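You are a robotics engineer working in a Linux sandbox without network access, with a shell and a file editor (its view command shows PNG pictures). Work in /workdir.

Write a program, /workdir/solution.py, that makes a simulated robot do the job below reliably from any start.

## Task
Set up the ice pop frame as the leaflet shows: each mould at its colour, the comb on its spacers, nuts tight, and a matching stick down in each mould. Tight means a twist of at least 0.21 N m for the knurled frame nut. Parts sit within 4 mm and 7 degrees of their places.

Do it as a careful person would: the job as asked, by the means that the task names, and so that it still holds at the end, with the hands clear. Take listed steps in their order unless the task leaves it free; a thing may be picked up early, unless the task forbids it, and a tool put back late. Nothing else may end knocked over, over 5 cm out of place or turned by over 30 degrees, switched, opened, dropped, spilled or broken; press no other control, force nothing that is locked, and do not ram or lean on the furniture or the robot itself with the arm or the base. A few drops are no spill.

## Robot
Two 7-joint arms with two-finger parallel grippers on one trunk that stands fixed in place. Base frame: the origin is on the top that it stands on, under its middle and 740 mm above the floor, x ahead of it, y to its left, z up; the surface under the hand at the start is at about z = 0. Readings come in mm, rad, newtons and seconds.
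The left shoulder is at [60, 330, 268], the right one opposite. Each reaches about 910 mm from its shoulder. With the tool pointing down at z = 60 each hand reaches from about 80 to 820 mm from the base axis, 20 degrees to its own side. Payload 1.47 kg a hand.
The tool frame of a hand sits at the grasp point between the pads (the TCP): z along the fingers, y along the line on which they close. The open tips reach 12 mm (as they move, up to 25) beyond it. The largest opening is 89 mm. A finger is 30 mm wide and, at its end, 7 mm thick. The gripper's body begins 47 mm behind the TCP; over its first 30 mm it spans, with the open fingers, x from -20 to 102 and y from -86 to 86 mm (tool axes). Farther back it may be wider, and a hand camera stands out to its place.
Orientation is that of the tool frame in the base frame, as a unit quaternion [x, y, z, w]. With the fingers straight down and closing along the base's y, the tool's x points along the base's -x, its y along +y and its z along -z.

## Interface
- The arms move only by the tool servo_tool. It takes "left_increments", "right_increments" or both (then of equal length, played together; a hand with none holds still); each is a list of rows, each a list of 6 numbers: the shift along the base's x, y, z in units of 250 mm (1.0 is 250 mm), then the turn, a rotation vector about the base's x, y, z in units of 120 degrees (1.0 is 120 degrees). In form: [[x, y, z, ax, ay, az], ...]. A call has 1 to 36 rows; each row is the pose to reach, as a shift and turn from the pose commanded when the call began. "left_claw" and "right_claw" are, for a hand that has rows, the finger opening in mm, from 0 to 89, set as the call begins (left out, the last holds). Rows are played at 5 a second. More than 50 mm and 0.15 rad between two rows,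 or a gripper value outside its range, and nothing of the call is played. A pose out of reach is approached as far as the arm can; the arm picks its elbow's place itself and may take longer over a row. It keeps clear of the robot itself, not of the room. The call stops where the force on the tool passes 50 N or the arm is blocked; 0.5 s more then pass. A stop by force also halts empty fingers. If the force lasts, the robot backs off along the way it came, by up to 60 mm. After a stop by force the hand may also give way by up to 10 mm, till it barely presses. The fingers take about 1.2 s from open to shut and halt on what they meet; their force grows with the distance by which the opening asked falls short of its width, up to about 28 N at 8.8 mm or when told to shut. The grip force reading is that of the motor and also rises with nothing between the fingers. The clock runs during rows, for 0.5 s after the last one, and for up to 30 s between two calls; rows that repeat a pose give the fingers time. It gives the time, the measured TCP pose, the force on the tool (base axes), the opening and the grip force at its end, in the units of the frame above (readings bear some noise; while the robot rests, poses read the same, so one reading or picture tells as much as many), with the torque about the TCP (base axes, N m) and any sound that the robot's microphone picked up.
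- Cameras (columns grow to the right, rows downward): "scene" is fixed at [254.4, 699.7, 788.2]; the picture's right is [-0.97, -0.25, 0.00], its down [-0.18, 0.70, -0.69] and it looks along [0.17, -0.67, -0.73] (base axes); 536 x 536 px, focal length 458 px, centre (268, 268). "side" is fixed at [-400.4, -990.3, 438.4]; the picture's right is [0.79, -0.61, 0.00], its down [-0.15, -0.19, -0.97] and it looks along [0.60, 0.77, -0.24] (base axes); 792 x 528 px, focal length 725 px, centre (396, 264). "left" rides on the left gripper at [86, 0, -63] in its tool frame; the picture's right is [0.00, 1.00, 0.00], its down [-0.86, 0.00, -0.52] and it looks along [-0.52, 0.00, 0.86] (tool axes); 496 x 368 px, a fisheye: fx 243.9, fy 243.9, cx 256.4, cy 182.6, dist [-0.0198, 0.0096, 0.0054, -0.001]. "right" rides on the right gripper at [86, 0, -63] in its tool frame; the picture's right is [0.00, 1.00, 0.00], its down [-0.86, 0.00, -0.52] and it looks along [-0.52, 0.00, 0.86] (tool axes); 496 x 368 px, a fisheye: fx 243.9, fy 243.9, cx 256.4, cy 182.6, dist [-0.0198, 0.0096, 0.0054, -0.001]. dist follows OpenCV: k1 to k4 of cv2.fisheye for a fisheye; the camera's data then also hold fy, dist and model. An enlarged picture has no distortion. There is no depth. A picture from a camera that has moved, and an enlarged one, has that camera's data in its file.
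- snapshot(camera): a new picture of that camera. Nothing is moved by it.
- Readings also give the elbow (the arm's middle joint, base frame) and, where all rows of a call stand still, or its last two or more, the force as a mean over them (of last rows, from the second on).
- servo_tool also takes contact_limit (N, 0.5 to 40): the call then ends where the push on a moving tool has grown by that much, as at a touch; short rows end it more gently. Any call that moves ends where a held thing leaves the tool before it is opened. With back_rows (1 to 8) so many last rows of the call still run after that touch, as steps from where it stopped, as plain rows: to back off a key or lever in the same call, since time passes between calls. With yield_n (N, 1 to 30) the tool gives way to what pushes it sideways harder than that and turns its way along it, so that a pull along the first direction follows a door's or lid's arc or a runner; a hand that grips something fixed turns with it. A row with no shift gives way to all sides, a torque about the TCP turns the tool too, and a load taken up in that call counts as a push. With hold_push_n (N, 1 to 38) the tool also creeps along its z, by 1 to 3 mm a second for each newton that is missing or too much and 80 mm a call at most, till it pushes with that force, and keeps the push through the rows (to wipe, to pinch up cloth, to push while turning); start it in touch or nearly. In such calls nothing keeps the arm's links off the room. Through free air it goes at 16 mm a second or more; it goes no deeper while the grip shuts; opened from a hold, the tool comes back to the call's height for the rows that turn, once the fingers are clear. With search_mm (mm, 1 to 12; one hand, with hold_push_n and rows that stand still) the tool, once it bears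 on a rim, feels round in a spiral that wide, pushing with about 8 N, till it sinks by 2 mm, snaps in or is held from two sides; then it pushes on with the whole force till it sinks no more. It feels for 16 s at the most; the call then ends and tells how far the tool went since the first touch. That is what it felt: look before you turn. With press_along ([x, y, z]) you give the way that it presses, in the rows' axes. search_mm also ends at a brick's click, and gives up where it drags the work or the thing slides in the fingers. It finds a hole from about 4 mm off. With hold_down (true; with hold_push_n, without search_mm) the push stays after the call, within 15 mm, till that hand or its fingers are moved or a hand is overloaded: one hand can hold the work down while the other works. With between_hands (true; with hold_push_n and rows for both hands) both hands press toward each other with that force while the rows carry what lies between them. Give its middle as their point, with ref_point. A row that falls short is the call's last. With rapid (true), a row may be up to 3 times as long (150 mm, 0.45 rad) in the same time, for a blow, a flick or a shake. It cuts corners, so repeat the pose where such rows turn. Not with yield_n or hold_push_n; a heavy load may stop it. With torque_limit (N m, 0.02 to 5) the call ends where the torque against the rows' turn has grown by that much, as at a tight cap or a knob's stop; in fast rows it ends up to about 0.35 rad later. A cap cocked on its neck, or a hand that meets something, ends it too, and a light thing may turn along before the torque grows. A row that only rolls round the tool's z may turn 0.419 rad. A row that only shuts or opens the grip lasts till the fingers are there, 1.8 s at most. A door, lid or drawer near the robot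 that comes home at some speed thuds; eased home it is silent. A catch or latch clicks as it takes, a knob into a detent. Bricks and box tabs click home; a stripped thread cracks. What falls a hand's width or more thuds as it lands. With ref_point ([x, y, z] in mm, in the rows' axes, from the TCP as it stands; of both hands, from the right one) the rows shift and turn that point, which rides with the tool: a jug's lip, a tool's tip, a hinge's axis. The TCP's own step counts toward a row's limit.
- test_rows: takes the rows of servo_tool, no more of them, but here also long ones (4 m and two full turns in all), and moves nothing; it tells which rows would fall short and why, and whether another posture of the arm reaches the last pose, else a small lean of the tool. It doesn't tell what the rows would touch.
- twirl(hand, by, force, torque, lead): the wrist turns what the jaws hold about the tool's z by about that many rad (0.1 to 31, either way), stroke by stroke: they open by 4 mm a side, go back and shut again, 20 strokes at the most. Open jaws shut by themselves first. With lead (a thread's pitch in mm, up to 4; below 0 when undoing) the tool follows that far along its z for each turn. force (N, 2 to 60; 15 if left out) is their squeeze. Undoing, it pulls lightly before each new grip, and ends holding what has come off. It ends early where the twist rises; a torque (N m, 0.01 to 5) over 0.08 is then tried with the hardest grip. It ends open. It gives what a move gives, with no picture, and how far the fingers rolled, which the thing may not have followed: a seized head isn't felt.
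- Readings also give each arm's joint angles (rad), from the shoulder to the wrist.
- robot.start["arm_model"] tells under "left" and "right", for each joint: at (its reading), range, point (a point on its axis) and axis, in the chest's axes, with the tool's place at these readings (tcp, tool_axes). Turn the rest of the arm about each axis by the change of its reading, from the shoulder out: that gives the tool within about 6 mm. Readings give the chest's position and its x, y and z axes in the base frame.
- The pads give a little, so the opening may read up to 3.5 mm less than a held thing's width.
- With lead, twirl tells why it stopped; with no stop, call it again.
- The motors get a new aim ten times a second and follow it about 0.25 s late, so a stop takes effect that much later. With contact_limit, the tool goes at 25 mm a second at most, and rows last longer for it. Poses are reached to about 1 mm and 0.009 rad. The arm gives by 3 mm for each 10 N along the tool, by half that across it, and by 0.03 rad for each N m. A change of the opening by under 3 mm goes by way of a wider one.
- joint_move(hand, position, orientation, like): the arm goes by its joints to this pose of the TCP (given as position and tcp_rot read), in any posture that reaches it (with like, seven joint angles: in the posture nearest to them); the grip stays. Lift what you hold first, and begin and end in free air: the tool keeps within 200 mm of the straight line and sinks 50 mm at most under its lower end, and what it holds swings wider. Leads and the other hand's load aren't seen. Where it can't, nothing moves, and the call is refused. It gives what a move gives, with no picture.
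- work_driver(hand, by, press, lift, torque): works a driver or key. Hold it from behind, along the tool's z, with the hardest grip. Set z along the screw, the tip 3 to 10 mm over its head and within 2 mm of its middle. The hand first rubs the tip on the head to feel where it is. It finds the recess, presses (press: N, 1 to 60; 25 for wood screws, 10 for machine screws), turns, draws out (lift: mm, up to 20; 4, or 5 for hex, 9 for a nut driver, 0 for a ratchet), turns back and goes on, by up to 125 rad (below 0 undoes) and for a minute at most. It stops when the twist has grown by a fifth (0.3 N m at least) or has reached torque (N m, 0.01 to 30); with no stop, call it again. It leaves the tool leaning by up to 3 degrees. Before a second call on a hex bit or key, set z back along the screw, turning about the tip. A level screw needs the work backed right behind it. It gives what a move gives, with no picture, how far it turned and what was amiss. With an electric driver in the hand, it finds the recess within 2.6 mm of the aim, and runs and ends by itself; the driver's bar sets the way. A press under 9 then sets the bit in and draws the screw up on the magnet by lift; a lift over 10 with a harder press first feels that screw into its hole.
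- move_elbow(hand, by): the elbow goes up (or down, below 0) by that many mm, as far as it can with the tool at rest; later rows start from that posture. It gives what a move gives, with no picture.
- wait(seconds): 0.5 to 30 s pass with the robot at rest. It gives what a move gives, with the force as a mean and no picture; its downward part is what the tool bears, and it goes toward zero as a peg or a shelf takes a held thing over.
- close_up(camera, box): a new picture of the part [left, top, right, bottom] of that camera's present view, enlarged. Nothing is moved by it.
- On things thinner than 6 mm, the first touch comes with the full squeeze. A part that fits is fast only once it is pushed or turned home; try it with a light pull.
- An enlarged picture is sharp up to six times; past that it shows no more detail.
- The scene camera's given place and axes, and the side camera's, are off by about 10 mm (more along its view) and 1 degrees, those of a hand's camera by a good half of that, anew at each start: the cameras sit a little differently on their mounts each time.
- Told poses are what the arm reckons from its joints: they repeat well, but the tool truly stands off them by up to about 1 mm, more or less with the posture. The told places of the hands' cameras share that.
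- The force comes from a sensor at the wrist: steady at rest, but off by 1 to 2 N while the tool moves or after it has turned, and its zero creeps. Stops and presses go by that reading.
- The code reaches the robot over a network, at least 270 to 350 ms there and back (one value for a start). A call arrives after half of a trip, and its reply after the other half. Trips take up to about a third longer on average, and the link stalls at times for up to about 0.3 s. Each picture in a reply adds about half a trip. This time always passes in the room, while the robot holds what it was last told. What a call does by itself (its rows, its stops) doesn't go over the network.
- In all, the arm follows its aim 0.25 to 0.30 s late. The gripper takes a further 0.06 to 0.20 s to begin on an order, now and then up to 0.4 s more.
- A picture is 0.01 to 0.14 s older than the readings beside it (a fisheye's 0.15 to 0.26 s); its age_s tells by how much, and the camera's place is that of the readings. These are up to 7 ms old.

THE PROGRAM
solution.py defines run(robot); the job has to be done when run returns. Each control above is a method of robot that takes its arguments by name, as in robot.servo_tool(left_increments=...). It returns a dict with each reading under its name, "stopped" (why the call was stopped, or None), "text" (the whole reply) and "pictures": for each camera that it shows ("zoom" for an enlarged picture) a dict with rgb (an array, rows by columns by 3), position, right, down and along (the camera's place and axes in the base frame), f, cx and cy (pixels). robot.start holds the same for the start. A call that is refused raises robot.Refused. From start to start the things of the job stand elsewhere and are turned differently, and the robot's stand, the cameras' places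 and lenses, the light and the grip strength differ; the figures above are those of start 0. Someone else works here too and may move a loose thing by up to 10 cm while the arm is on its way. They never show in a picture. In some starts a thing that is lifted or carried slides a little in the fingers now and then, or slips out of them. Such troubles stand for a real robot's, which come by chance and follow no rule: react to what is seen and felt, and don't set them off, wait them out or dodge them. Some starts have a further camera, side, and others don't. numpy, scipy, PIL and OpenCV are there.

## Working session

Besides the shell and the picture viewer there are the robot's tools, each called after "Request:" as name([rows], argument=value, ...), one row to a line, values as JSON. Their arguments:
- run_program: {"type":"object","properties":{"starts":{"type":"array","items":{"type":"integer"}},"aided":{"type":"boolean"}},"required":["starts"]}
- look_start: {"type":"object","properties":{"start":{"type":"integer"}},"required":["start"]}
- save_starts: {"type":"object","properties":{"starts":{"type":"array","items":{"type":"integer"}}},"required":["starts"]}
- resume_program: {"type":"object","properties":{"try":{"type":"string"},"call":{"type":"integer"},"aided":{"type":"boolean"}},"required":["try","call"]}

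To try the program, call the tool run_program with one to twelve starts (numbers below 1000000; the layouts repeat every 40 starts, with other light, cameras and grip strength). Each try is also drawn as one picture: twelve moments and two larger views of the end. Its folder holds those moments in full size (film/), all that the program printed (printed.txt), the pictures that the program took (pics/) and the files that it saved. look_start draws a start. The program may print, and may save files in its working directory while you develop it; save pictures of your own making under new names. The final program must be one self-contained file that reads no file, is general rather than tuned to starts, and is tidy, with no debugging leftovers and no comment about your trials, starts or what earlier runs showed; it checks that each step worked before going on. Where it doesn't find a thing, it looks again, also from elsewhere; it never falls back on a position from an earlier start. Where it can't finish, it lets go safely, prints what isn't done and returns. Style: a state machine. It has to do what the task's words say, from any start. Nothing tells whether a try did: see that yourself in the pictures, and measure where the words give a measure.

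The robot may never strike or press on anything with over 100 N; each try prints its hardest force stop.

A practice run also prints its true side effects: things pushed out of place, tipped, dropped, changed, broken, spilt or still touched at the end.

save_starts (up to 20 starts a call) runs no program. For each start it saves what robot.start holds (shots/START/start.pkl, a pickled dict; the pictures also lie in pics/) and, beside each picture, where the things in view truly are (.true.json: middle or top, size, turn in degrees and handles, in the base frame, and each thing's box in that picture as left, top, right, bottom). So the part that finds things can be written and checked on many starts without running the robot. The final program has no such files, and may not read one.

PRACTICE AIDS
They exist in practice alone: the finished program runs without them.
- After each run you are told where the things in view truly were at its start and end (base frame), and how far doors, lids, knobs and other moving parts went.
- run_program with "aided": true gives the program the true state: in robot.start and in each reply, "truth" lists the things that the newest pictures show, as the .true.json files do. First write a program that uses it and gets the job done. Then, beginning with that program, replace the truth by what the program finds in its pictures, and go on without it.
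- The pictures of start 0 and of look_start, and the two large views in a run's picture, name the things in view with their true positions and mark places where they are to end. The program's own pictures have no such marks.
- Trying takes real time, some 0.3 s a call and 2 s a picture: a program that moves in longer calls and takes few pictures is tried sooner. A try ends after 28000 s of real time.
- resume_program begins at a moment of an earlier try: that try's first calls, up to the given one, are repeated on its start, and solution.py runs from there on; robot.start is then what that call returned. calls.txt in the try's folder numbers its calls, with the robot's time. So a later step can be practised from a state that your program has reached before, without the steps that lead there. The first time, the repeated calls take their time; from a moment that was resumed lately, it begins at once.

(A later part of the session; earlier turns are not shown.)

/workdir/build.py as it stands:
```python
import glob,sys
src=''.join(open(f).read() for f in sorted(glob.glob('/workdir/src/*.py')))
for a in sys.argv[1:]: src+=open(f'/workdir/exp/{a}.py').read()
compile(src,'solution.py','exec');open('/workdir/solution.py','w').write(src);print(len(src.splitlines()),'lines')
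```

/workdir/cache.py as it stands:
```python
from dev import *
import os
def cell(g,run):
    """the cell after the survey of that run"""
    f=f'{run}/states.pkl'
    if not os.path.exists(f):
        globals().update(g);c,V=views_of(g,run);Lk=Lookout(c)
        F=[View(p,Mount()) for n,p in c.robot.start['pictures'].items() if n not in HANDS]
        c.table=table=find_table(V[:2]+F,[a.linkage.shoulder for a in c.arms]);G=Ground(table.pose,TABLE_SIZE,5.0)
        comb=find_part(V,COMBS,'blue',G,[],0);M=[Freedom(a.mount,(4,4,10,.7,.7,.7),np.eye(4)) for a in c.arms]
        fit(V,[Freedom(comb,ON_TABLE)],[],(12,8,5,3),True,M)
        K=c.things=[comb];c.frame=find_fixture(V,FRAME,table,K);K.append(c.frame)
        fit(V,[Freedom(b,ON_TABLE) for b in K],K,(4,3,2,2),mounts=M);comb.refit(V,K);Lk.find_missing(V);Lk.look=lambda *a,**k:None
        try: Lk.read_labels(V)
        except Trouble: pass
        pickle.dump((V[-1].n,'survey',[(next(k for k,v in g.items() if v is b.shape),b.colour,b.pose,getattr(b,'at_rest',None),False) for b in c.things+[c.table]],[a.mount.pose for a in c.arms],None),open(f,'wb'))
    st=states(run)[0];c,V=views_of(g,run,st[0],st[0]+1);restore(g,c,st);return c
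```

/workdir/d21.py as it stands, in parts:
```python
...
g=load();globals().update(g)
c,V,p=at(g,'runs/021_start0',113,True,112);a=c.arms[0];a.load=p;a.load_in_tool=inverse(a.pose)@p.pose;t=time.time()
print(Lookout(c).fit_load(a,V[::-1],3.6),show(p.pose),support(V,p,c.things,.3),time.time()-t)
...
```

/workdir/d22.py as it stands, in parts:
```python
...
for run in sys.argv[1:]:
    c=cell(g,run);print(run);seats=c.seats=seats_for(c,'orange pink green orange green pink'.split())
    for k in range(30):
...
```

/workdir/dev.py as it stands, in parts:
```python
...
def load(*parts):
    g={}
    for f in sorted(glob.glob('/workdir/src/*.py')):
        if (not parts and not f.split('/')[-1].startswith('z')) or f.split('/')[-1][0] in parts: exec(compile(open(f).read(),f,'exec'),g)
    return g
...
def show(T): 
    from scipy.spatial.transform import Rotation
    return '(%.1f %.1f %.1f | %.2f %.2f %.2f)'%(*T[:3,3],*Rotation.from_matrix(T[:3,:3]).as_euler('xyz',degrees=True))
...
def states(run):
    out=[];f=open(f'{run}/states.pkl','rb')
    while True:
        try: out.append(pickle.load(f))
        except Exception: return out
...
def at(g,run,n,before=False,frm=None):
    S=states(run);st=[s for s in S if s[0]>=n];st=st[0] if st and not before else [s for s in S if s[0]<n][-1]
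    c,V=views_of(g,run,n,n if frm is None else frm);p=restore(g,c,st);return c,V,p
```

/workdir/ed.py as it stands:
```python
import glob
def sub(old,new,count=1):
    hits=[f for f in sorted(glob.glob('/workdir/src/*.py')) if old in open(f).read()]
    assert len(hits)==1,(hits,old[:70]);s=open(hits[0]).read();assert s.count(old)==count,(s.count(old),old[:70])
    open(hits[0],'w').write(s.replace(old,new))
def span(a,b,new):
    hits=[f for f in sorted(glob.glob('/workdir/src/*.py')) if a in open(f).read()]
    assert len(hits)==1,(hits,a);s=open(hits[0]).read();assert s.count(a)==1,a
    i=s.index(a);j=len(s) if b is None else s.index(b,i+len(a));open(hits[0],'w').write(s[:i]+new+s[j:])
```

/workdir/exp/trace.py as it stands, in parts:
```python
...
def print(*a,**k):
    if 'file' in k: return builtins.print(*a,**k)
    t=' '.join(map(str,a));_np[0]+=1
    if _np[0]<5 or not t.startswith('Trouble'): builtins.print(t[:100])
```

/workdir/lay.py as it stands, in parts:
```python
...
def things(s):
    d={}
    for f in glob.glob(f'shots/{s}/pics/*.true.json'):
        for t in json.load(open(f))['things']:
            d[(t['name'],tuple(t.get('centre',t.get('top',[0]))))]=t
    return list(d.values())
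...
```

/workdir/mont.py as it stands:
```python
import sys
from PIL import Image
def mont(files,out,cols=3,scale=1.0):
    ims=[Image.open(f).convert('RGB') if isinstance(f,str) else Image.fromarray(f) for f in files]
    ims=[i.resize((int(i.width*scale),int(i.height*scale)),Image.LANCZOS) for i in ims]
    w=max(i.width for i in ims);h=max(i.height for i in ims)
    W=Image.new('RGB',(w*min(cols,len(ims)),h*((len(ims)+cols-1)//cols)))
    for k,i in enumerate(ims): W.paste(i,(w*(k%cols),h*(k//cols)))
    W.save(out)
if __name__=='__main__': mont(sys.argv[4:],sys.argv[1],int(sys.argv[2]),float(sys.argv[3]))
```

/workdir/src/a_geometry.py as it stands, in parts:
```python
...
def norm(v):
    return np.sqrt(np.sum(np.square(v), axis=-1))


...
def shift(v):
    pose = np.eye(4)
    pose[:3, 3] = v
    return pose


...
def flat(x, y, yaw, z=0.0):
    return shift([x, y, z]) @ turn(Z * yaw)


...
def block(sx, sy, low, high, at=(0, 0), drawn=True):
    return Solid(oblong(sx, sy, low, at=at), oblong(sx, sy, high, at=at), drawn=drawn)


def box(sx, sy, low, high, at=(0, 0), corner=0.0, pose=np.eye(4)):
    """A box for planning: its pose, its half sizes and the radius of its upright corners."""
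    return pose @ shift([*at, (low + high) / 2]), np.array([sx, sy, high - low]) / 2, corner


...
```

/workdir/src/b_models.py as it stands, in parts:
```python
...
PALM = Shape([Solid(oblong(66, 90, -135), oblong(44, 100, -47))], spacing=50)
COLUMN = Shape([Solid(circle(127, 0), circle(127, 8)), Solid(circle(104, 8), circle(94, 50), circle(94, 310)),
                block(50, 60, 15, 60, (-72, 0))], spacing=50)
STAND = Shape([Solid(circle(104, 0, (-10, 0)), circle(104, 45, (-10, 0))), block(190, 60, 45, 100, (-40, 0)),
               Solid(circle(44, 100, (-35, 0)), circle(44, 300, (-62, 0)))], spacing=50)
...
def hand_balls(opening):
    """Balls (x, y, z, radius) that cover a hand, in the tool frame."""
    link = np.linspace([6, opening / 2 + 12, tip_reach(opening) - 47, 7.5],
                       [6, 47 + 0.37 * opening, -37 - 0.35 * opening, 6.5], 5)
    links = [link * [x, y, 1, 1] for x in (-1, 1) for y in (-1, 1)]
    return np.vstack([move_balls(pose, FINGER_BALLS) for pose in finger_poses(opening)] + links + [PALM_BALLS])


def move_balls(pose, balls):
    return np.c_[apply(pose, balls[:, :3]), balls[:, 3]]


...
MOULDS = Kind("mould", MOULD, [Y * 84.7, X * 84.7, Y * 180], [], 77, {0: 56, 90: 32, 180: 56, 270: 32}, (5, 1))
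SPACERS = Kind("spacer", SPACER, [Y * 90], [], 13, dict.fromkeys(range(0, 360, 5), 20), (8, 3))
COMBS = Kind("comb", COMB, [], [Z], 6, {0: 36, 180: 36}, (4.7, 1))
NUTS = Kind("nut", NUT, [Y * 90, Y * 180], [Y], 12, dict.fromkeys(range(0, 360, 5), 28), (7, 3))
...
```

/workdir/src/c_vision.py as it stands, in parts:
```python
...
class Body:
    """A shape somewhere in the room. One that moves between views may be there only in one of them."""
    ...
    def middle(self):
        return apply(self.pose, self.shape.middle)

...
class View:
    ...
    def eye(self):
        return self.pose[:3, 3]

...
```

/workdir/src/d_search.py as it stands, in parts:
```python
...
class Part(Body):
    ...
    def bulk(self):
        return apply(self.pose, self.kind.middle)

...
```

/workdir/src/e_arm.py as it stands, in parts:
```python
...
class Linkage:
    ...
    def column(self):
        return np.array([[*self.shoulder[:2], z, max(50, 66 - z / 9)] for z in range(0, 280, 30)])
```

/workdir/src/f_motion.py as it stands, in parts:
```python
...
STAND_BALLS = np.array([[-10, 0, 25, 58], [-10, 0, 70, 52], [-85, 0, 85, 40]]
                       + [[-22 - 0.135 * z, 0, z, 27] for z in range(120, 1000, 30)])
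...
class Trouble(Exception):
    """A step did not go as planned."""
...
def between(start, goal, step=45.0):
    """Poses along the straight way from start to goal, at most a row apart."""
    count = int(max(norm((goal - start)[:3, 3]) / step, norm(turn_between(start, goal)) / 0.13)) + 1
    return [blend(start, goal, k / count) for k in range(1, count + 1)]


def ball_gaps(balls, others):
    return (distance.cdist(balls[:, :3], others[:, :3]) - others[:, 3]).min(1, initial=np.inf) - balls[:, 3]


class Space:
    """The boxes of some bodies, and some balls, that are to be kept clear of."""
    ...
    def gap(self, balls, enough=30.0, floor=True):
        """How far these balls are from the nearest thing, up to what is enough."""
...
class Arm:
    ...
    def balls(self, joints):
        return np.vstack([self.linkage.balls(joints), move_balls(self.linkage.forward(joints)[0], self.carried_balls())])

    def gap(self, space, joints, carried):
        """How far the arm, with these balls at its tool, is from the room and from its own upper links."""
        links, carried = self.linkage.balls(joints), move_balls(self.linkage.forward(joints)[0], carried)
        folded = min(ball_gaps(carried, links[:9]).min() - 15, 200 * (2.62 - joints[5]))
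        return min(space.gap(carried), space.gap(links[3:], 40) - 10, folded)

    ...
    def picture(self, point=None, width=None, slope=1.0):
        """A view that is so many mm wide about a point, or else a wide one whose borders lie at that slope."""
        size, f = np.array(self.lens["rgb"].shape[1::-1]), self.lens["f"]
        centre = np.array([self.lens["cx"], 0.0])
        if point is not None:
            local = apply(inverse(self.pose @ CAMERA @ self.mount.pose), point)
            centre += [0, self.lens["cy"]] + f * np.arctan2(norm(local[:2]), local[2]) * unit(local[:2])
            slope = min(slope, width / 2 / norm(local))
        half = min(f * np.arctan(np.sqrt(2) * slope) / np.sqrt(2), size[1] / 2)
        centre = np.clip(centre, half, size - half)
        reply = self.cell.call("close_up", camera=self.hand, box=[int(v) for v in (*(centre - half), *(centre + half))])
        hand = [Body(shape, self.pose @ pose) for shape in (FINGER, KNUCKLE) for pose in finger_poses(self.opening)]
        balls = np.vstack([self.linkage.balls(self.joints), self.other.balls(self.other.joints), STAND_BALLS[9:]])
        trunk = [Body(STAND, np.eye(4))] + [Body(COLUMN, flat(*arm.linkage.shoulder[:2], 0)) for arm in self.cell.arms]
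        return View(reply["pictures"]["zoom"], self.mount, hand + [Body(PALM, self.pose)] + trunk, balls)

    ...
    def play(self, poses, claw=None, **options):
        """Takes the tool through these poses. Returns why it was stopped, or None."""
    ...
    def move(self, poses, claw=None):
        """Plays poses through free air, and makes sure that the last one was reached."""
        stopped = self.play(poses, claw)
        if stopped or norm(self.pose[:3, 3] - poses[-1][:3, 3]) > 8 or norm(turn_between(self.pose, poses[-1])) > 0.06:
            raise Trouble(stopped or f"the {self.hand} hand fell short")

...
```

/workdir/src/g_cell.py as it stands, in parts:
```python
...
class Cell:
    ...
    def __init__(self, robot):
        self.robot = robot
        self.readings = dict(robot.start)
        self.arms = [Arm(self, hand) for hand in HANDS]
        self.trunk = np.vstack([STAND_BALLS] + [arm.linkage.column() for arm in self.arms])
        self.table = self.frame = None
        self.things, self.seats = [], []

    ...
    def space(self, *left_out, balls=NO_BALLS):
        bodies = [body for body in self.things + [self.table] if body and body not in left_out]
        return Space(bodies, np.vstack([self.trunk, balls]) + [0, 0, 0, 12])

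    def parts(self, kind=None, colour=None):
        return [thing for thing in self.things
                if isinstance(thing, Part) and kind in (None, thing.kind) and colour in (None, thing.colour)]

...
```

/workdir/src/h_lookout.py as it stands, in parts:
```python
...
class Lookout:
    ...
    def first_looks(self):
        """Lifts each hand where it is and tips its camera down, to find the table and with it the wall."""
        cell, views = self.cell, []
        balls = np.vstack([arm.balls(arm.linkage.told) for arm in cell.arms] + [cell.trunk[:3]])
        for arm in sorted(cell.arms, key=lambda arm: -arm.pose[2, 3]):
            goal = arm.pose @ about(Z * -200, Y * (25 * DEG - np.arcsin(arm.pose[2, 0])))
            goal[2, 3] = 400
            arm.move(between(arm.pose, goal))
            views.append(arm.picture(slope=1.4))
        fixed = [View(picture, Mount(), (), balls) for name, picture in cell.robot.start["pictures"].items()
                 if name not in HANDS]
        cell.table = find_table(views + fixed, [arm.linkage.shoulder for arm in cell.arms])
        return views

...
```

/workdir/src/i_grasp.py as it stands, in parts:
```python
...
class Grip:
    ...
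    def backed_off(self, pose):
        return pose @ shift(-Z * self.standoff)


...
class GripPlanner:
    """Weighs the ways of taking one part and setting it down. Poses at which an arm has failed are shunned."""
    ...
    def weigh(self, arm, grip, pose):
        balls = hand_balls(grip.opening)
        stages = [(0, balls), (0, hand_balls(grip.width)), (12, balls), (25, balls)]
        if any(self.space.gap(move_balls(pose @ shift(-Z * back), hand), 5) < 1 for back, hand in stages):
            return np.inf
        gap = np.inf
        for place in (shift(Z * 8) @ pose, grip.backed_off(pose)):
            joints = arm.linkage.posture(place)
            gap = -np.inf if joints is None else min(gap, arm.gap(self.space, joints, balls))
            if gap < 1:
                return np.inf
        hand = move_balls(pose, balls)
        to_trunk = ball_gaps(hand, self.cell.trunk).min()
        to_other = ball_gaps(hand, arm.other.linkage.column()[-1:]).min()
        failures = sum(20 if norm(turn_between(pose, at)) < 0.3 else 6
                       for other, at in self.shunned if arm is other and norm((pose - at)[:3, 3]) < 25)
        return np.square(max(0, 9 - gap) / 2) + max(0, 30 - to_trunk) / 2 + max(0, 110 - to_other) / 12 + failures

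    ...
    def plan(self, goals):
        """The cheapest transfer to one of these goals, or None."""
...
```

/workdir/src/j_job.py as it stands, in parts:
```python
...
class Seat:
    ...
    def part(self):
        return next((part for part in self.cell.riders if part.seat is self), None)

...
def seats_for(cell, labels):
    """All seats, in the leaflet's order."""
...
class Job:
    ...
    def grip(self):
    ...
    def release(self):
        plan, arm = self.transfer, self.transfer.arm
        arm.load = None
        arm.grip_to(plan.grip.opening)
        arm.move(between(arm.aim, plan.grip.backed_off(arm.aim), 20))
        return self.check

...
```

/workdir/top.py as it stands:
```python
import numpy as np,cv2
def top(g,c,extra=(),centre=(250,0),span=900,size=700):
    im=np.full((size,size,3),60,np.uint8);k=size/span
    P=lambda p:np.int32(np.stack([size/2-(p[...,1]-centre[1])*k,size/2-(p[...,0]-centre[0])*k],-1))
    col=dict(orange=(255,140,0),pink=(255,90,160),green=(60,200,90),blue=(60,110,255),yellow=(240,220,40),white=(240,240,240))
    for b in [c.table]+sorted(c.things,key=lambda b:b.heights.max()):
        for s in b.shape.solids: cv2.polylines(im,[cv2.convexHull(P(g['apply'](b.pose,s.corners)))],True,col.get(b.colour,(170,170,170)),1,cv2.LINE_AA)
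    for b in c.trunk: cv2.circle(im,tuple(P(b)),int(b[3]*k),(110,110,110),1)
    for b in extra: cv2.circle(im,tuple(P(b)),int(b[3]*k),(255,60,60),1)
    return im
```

```bash
cd /workdir && cat > d29.py <<'E'
from dev import *
import collections
g=load();globals().update(g)
D=collections.defaultdict(list)
for h,op,b,z,lean,yaw,row,why,P,t in pickle.load(open('runs/023_start0/col.pkl','rb')):
    if row is None: D[h[0],round(op),b,lean,yaw].append('ok');continue
    B=move_balls(P,hand_balls(op));r=norm(B[:,:2]-[60,-330])-B[:,3];i=r.argmin()
    D[h[0],round(op),b,lean,yaw].append('%d:%d@z%d%s'%(norm(P[:2,3]-[60,-330]),r[i],B[i,2],'' if 'body' in why else 'A' if 'other' in why else '?'))
for k,v in D.items(): print(*k,'|',*v)
E
python3 d29.py
```

```text
l 30 30 15 0 | 106:73@z108A 112:79@z123A 115:82@z138A 122:89@z158A 144:111@z198A
l 30 30 15 180 | 210:123@z213A 210:123@z228A 210:123@z243A 210:123@z263A 210:123@z303A
l 30 30 15 -90 | 128:78@z70 128:78@z85 118:68@z100A 134:84@z120A 144:94@z160A
l 30 30 30 0 | 80:59@z-2 90:68@z12 99:77@z27 102:80@z47 109:87@z87A
l 30 30 30 180 | 115:52@z107 115:52@z122 115:52@z137 115:52@z157 170:107@z197A
l 30 30 30 -90 | 112:79@z80 109:76@z95 109:76@z110 109:76@z130 106:73@z170
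l 30 30 50 0 | 74:50@z5 93:68@z20 106:81@z35 106:81@z55 99:74@z95
l 30 30 50 180 | 77:50@z116 90:63@z131 106:79@z146 106:79@z166 131:104@z206A
l 30 30 50 -90 | 96:64@z10 109:77@z25 109:77@z40 109:77@z60 96:64@z100
l 30 80 30 0 | 70:50@z-2 77:56@z12 86:65@z27 90:68@z47 90:68@z87
l 30 80 30 180 | 109:46@z107 109:46@z122 109:46@z137 115:52@z157A 112:49@z197A
l 30 80 30 -90 | 99:66@z80 96:63@z95 99:66@z110 99:66@z130 96:63@z170
l 70 30 15 0 | 106:73@z108A 112:79@z123A 115:82@z138A 122:89@z158A 144:111@z198A
l 70 30 15 180 | 210:123@z213A 210:123@z228A 210:123@z243A 210:123@z263A 210:123@z303A
l 70 30 15 -90 | 141:80@z88 134:74@z103 128:67@z118 134:74@z138A 170:109@z178A
l 70 30 30 0 | 77:67@z2 83:73@z17 93:81@z32 93:81@z52 112:99@z92A
l 70 30 30 180 | 115:52@z107 115:52@z122 115:52@z137 115:52@z157 170:107@z197A
l 70 30 30 -90 | 122:76@z28 125:79@z43 125:79@z58 125:79@z78 112:66@z118
l 70 30 50 0 | 67:58@z9 86:74@z24 96:83@z39 96:83@z59 86:74@z99
l 70 30 50 180 | 77:50@z116 86:59@z131 96:69@z146 96:69@z166 131:104@z206A
l 70 30 50 -90 | 115:75@z30 118:79@z45 118:79@z60 118:79@z80 106:66@z120
l 70 80 30 0 | 67:60@z2 77:67@z17 83:73@z32 86:76@z52 80:70@z92
l 70 80 30 180 | 109:46@z107 109:46@z122 109:46@z137 115:52@z157A 112:49@z197A
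l 70 80 30 -90 | 109:63@z28 112:66@z43 112:66@z58 112:66@z78 106:60@z118
r 30 -60 30 10 | 79:55@z-1 87:63@z13 95:71@z28 99:74@z48 99:74@z88
r 30 -60 30 170 | 115:55@z106 115:55@z121 115:55@z136 115:55@z156 115:55@z196
r 30 -60 45 10 | 75:49@z5 87:61@z20 103:76@z35 103:76@z55 95:69@z95
r 30 -60 45 170 | 87:54@z114 87:54@z129 95:61@z144 95:61@z164 95:61@z204
r 30 -60 60 10 | 67:41@z11 95:68@z26 103:76@z41 103:76@z61 95:68@z101
r 30 -60 60 170 | 63:38@z11 87:60@z26 99:72@z41 99:72@z61 91:64@z101
```

```bash
cd /workdir && cat > e6.py <<'E'
from ed import *
sub('''                block(50, 60, 15, 60, (-72, 0))], spacing=50)
''','''                block(50, 60, 15, 60, (-72, 0))], spacing=50,
               boxes=[box(130, 130, 0, 30, corner=65), box(141, 141, 27, 98, corner=8), box(130, 130, 98, 260, corner=25)])
''')
sub('''        self.trunk = np.vstack([STAND_BALLS] + [arm.linkage.column() for arm in self.arms])
''','''        self.trunk = [Body(STAND, np.eye(4))] + [Body(COLUMN, flat(*arm.linkage.shoulder[:2], 0)) for arm in self.arms]
        self.trunk_balls = np.vstack([STAND_BALLS] + [arm.linkage.column() for arm in self.arms])
''')
sub('''        bodies = [body for body in self.things + [self.table] if body and body not in left_out]
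        return Space(bodies, np.vstack([self.trunk, balls]) + [0, 0, 0, 12])
''','''        bodies = [body for body in self.things + self.trunk + [self.table] if body and body not in left_out]
        return Space(bodies, np.vstack([self.trunk_balls, balls]) + [0, 0, 0, 12])
''')
sub("max(50, 66 - z / 9)] for z in range(0, 280, 30)])","50] for z in range(0, 280, 30)])")
sub('''        trunk = [Body(STAND, np.eye(4))] + [Body(COLUMN, flat(*arm.linkage.shoulder[:2], 0)) for arm in self.cell.arms]
''','')
sub("[Body(PALM, self.pose)] + trunk, balls)","[Body(PALM, self.pose)] + self.cell.trunk, balls)")
sub("[cell.trunk[:3]]","[STAND_BALLS[:3]]")
sub("ball_gaps(hand, self.cell.trunk).min()","ball_gaps(hand, self.cell.trunk_balls).min()")
sub("max(0, 30 - to_trunk) / 2","max(0, 40 - to_trunk) / 3")
E
python3 e6.py; sed -i 's/for b in c.trunk:/for b in c.trunk_balls:/' top.py; cat > d30.py <<'E'
from cache import *
from top import top
import time
g=load();globals().update(g)
run='runs/021_start15';n=[s[0] for s in states(run) if s[1]=='recover'][0]
c,V,p=at(g,run,n,False,n+1);part=min(c.parts(SPACERS),key=lambda p:p.middle[1]);print(show(part.pose));t=time.time()
print([(b.colour,round(Space([b]).gap(part.balls(),100,False))) for b in c.things if Space([b]).gap(part.balls(),100,False)<100])
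pl=GripPlanner(c,part,[]).plan([(0,part.pose)]);print(pl and (pl.cost,pl.arm.hand,pl.grip.pitch),time.time()-t)
mont([top(g,c,centre=(200,-380),span=500,size=500)],'v/a.png',1,1)
E
python3 d30.py
```

```text
(196.3 -404.4 0.0 | 0.00 0.00 161.25)
[('white', 8), ('orange', 36), ('pink', 30), ('pink', 89), ('green', 61), ('green', 92), ('white', -11)]
None 4.474155902862549
```

View /workdir/v/a.png

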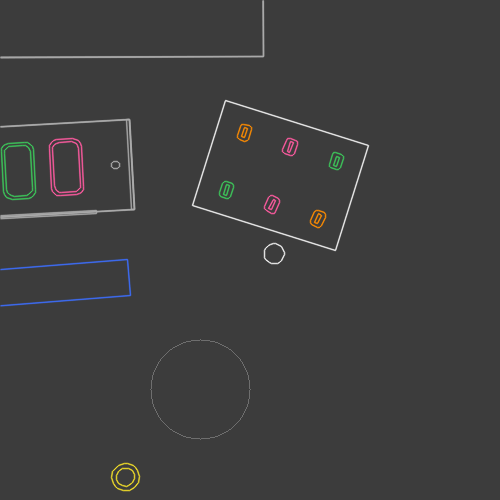

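```bash
cd /workdir && cat > d31.py <<'E'
# random displacements of small parts: which have no grip
from cache import *
import time,sys
g=load();globals().update(g)
rng=np.random.default_rng(int(sys.argv[1]));bad=[];N=0
runs=[f'runs/022_start{s}' for s in (42,45,46,47,50,52,54,56,61,67,72)]+['runs/021_start15','runs/021_start33','runs/021_start0']
for run in runs[int(sys.argv[1])::2]:
    c=cell(g,run);seats=seats_for(c,'orange pink green orange green pink'.split())
    for s,p in zip(seats,c.parts(MOULDS)): p.pose=s.pose
    out=[]
    for p in c.parts(SPACERS)+c.parts(NUTS):
        if p.kind is NUTS:
            for s,q in zip(seats[6:9],c.parts(SPACERS)+c.parts(COMBS)): q.pose=s.pose
        P=p.pose
        for k in range(12):
            a=rng.uniform(0,7);p.pose=shift(rng.uniform(40,100)*np.array([np.cos(a),np.sin(a),0]))@P
            if Space([b for b in c.things+c.trunk if b is not p],STAND_BALLS).gap(p.balls(),floor=False)<5: continue
            N+=1;t=time.time();pl=GripPlanner(c,p,[]).plan([(0,p.pose)])
            if not pl: bad.append((run,c.things.index(p),p.pose));out.append('%s%s'%(p.kind.name,np.int32(p.bulk[:2])))
        p.pose=P
    print(run,out,flush=True)
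print(len(bad),N);pickle.dump(bad,open(f'v/bad{sys.argv[1]}.pkl','wb'))
E
(timeout 560 python3 d31.py 0 > v/o1.txt 2>&1 & timeout 560 python3 d31.py 1 > v/o2.txt 2>&1; wait); cat v/o1.txt v/o2.txt
```

```text
runs/022_start42 ['nut[106 408]']
runs/022_start46 []
runs/022_start50 ['nut[ 317 -236]']
runs/022_start54 []
runs/022_start61 []
runs/022_start72 []
runs/021_start33 []
2 259
runs/022_start45 ['nut[-96  -4]']
runs/022_start47 []
runs/022_start52 []
runs/022_start56 []
runs/022_start67 []
runs/021_start15 []
runs/021_start0 []
1 247
```

```bash
cd /workdir && python3 - <<'E'
from ed import *
sub('''        arm.move(between(arm.aim, plan.grip.backed_off(arm.aim), 20))
''','''        if stopped := arm.play(between(arm.aim, plan.grip.backed_off(arm.aim), 20)):
            raise Trouble(stopped)
''')
E
python3 build.py logtail trace
```

```text
2275 lines
```

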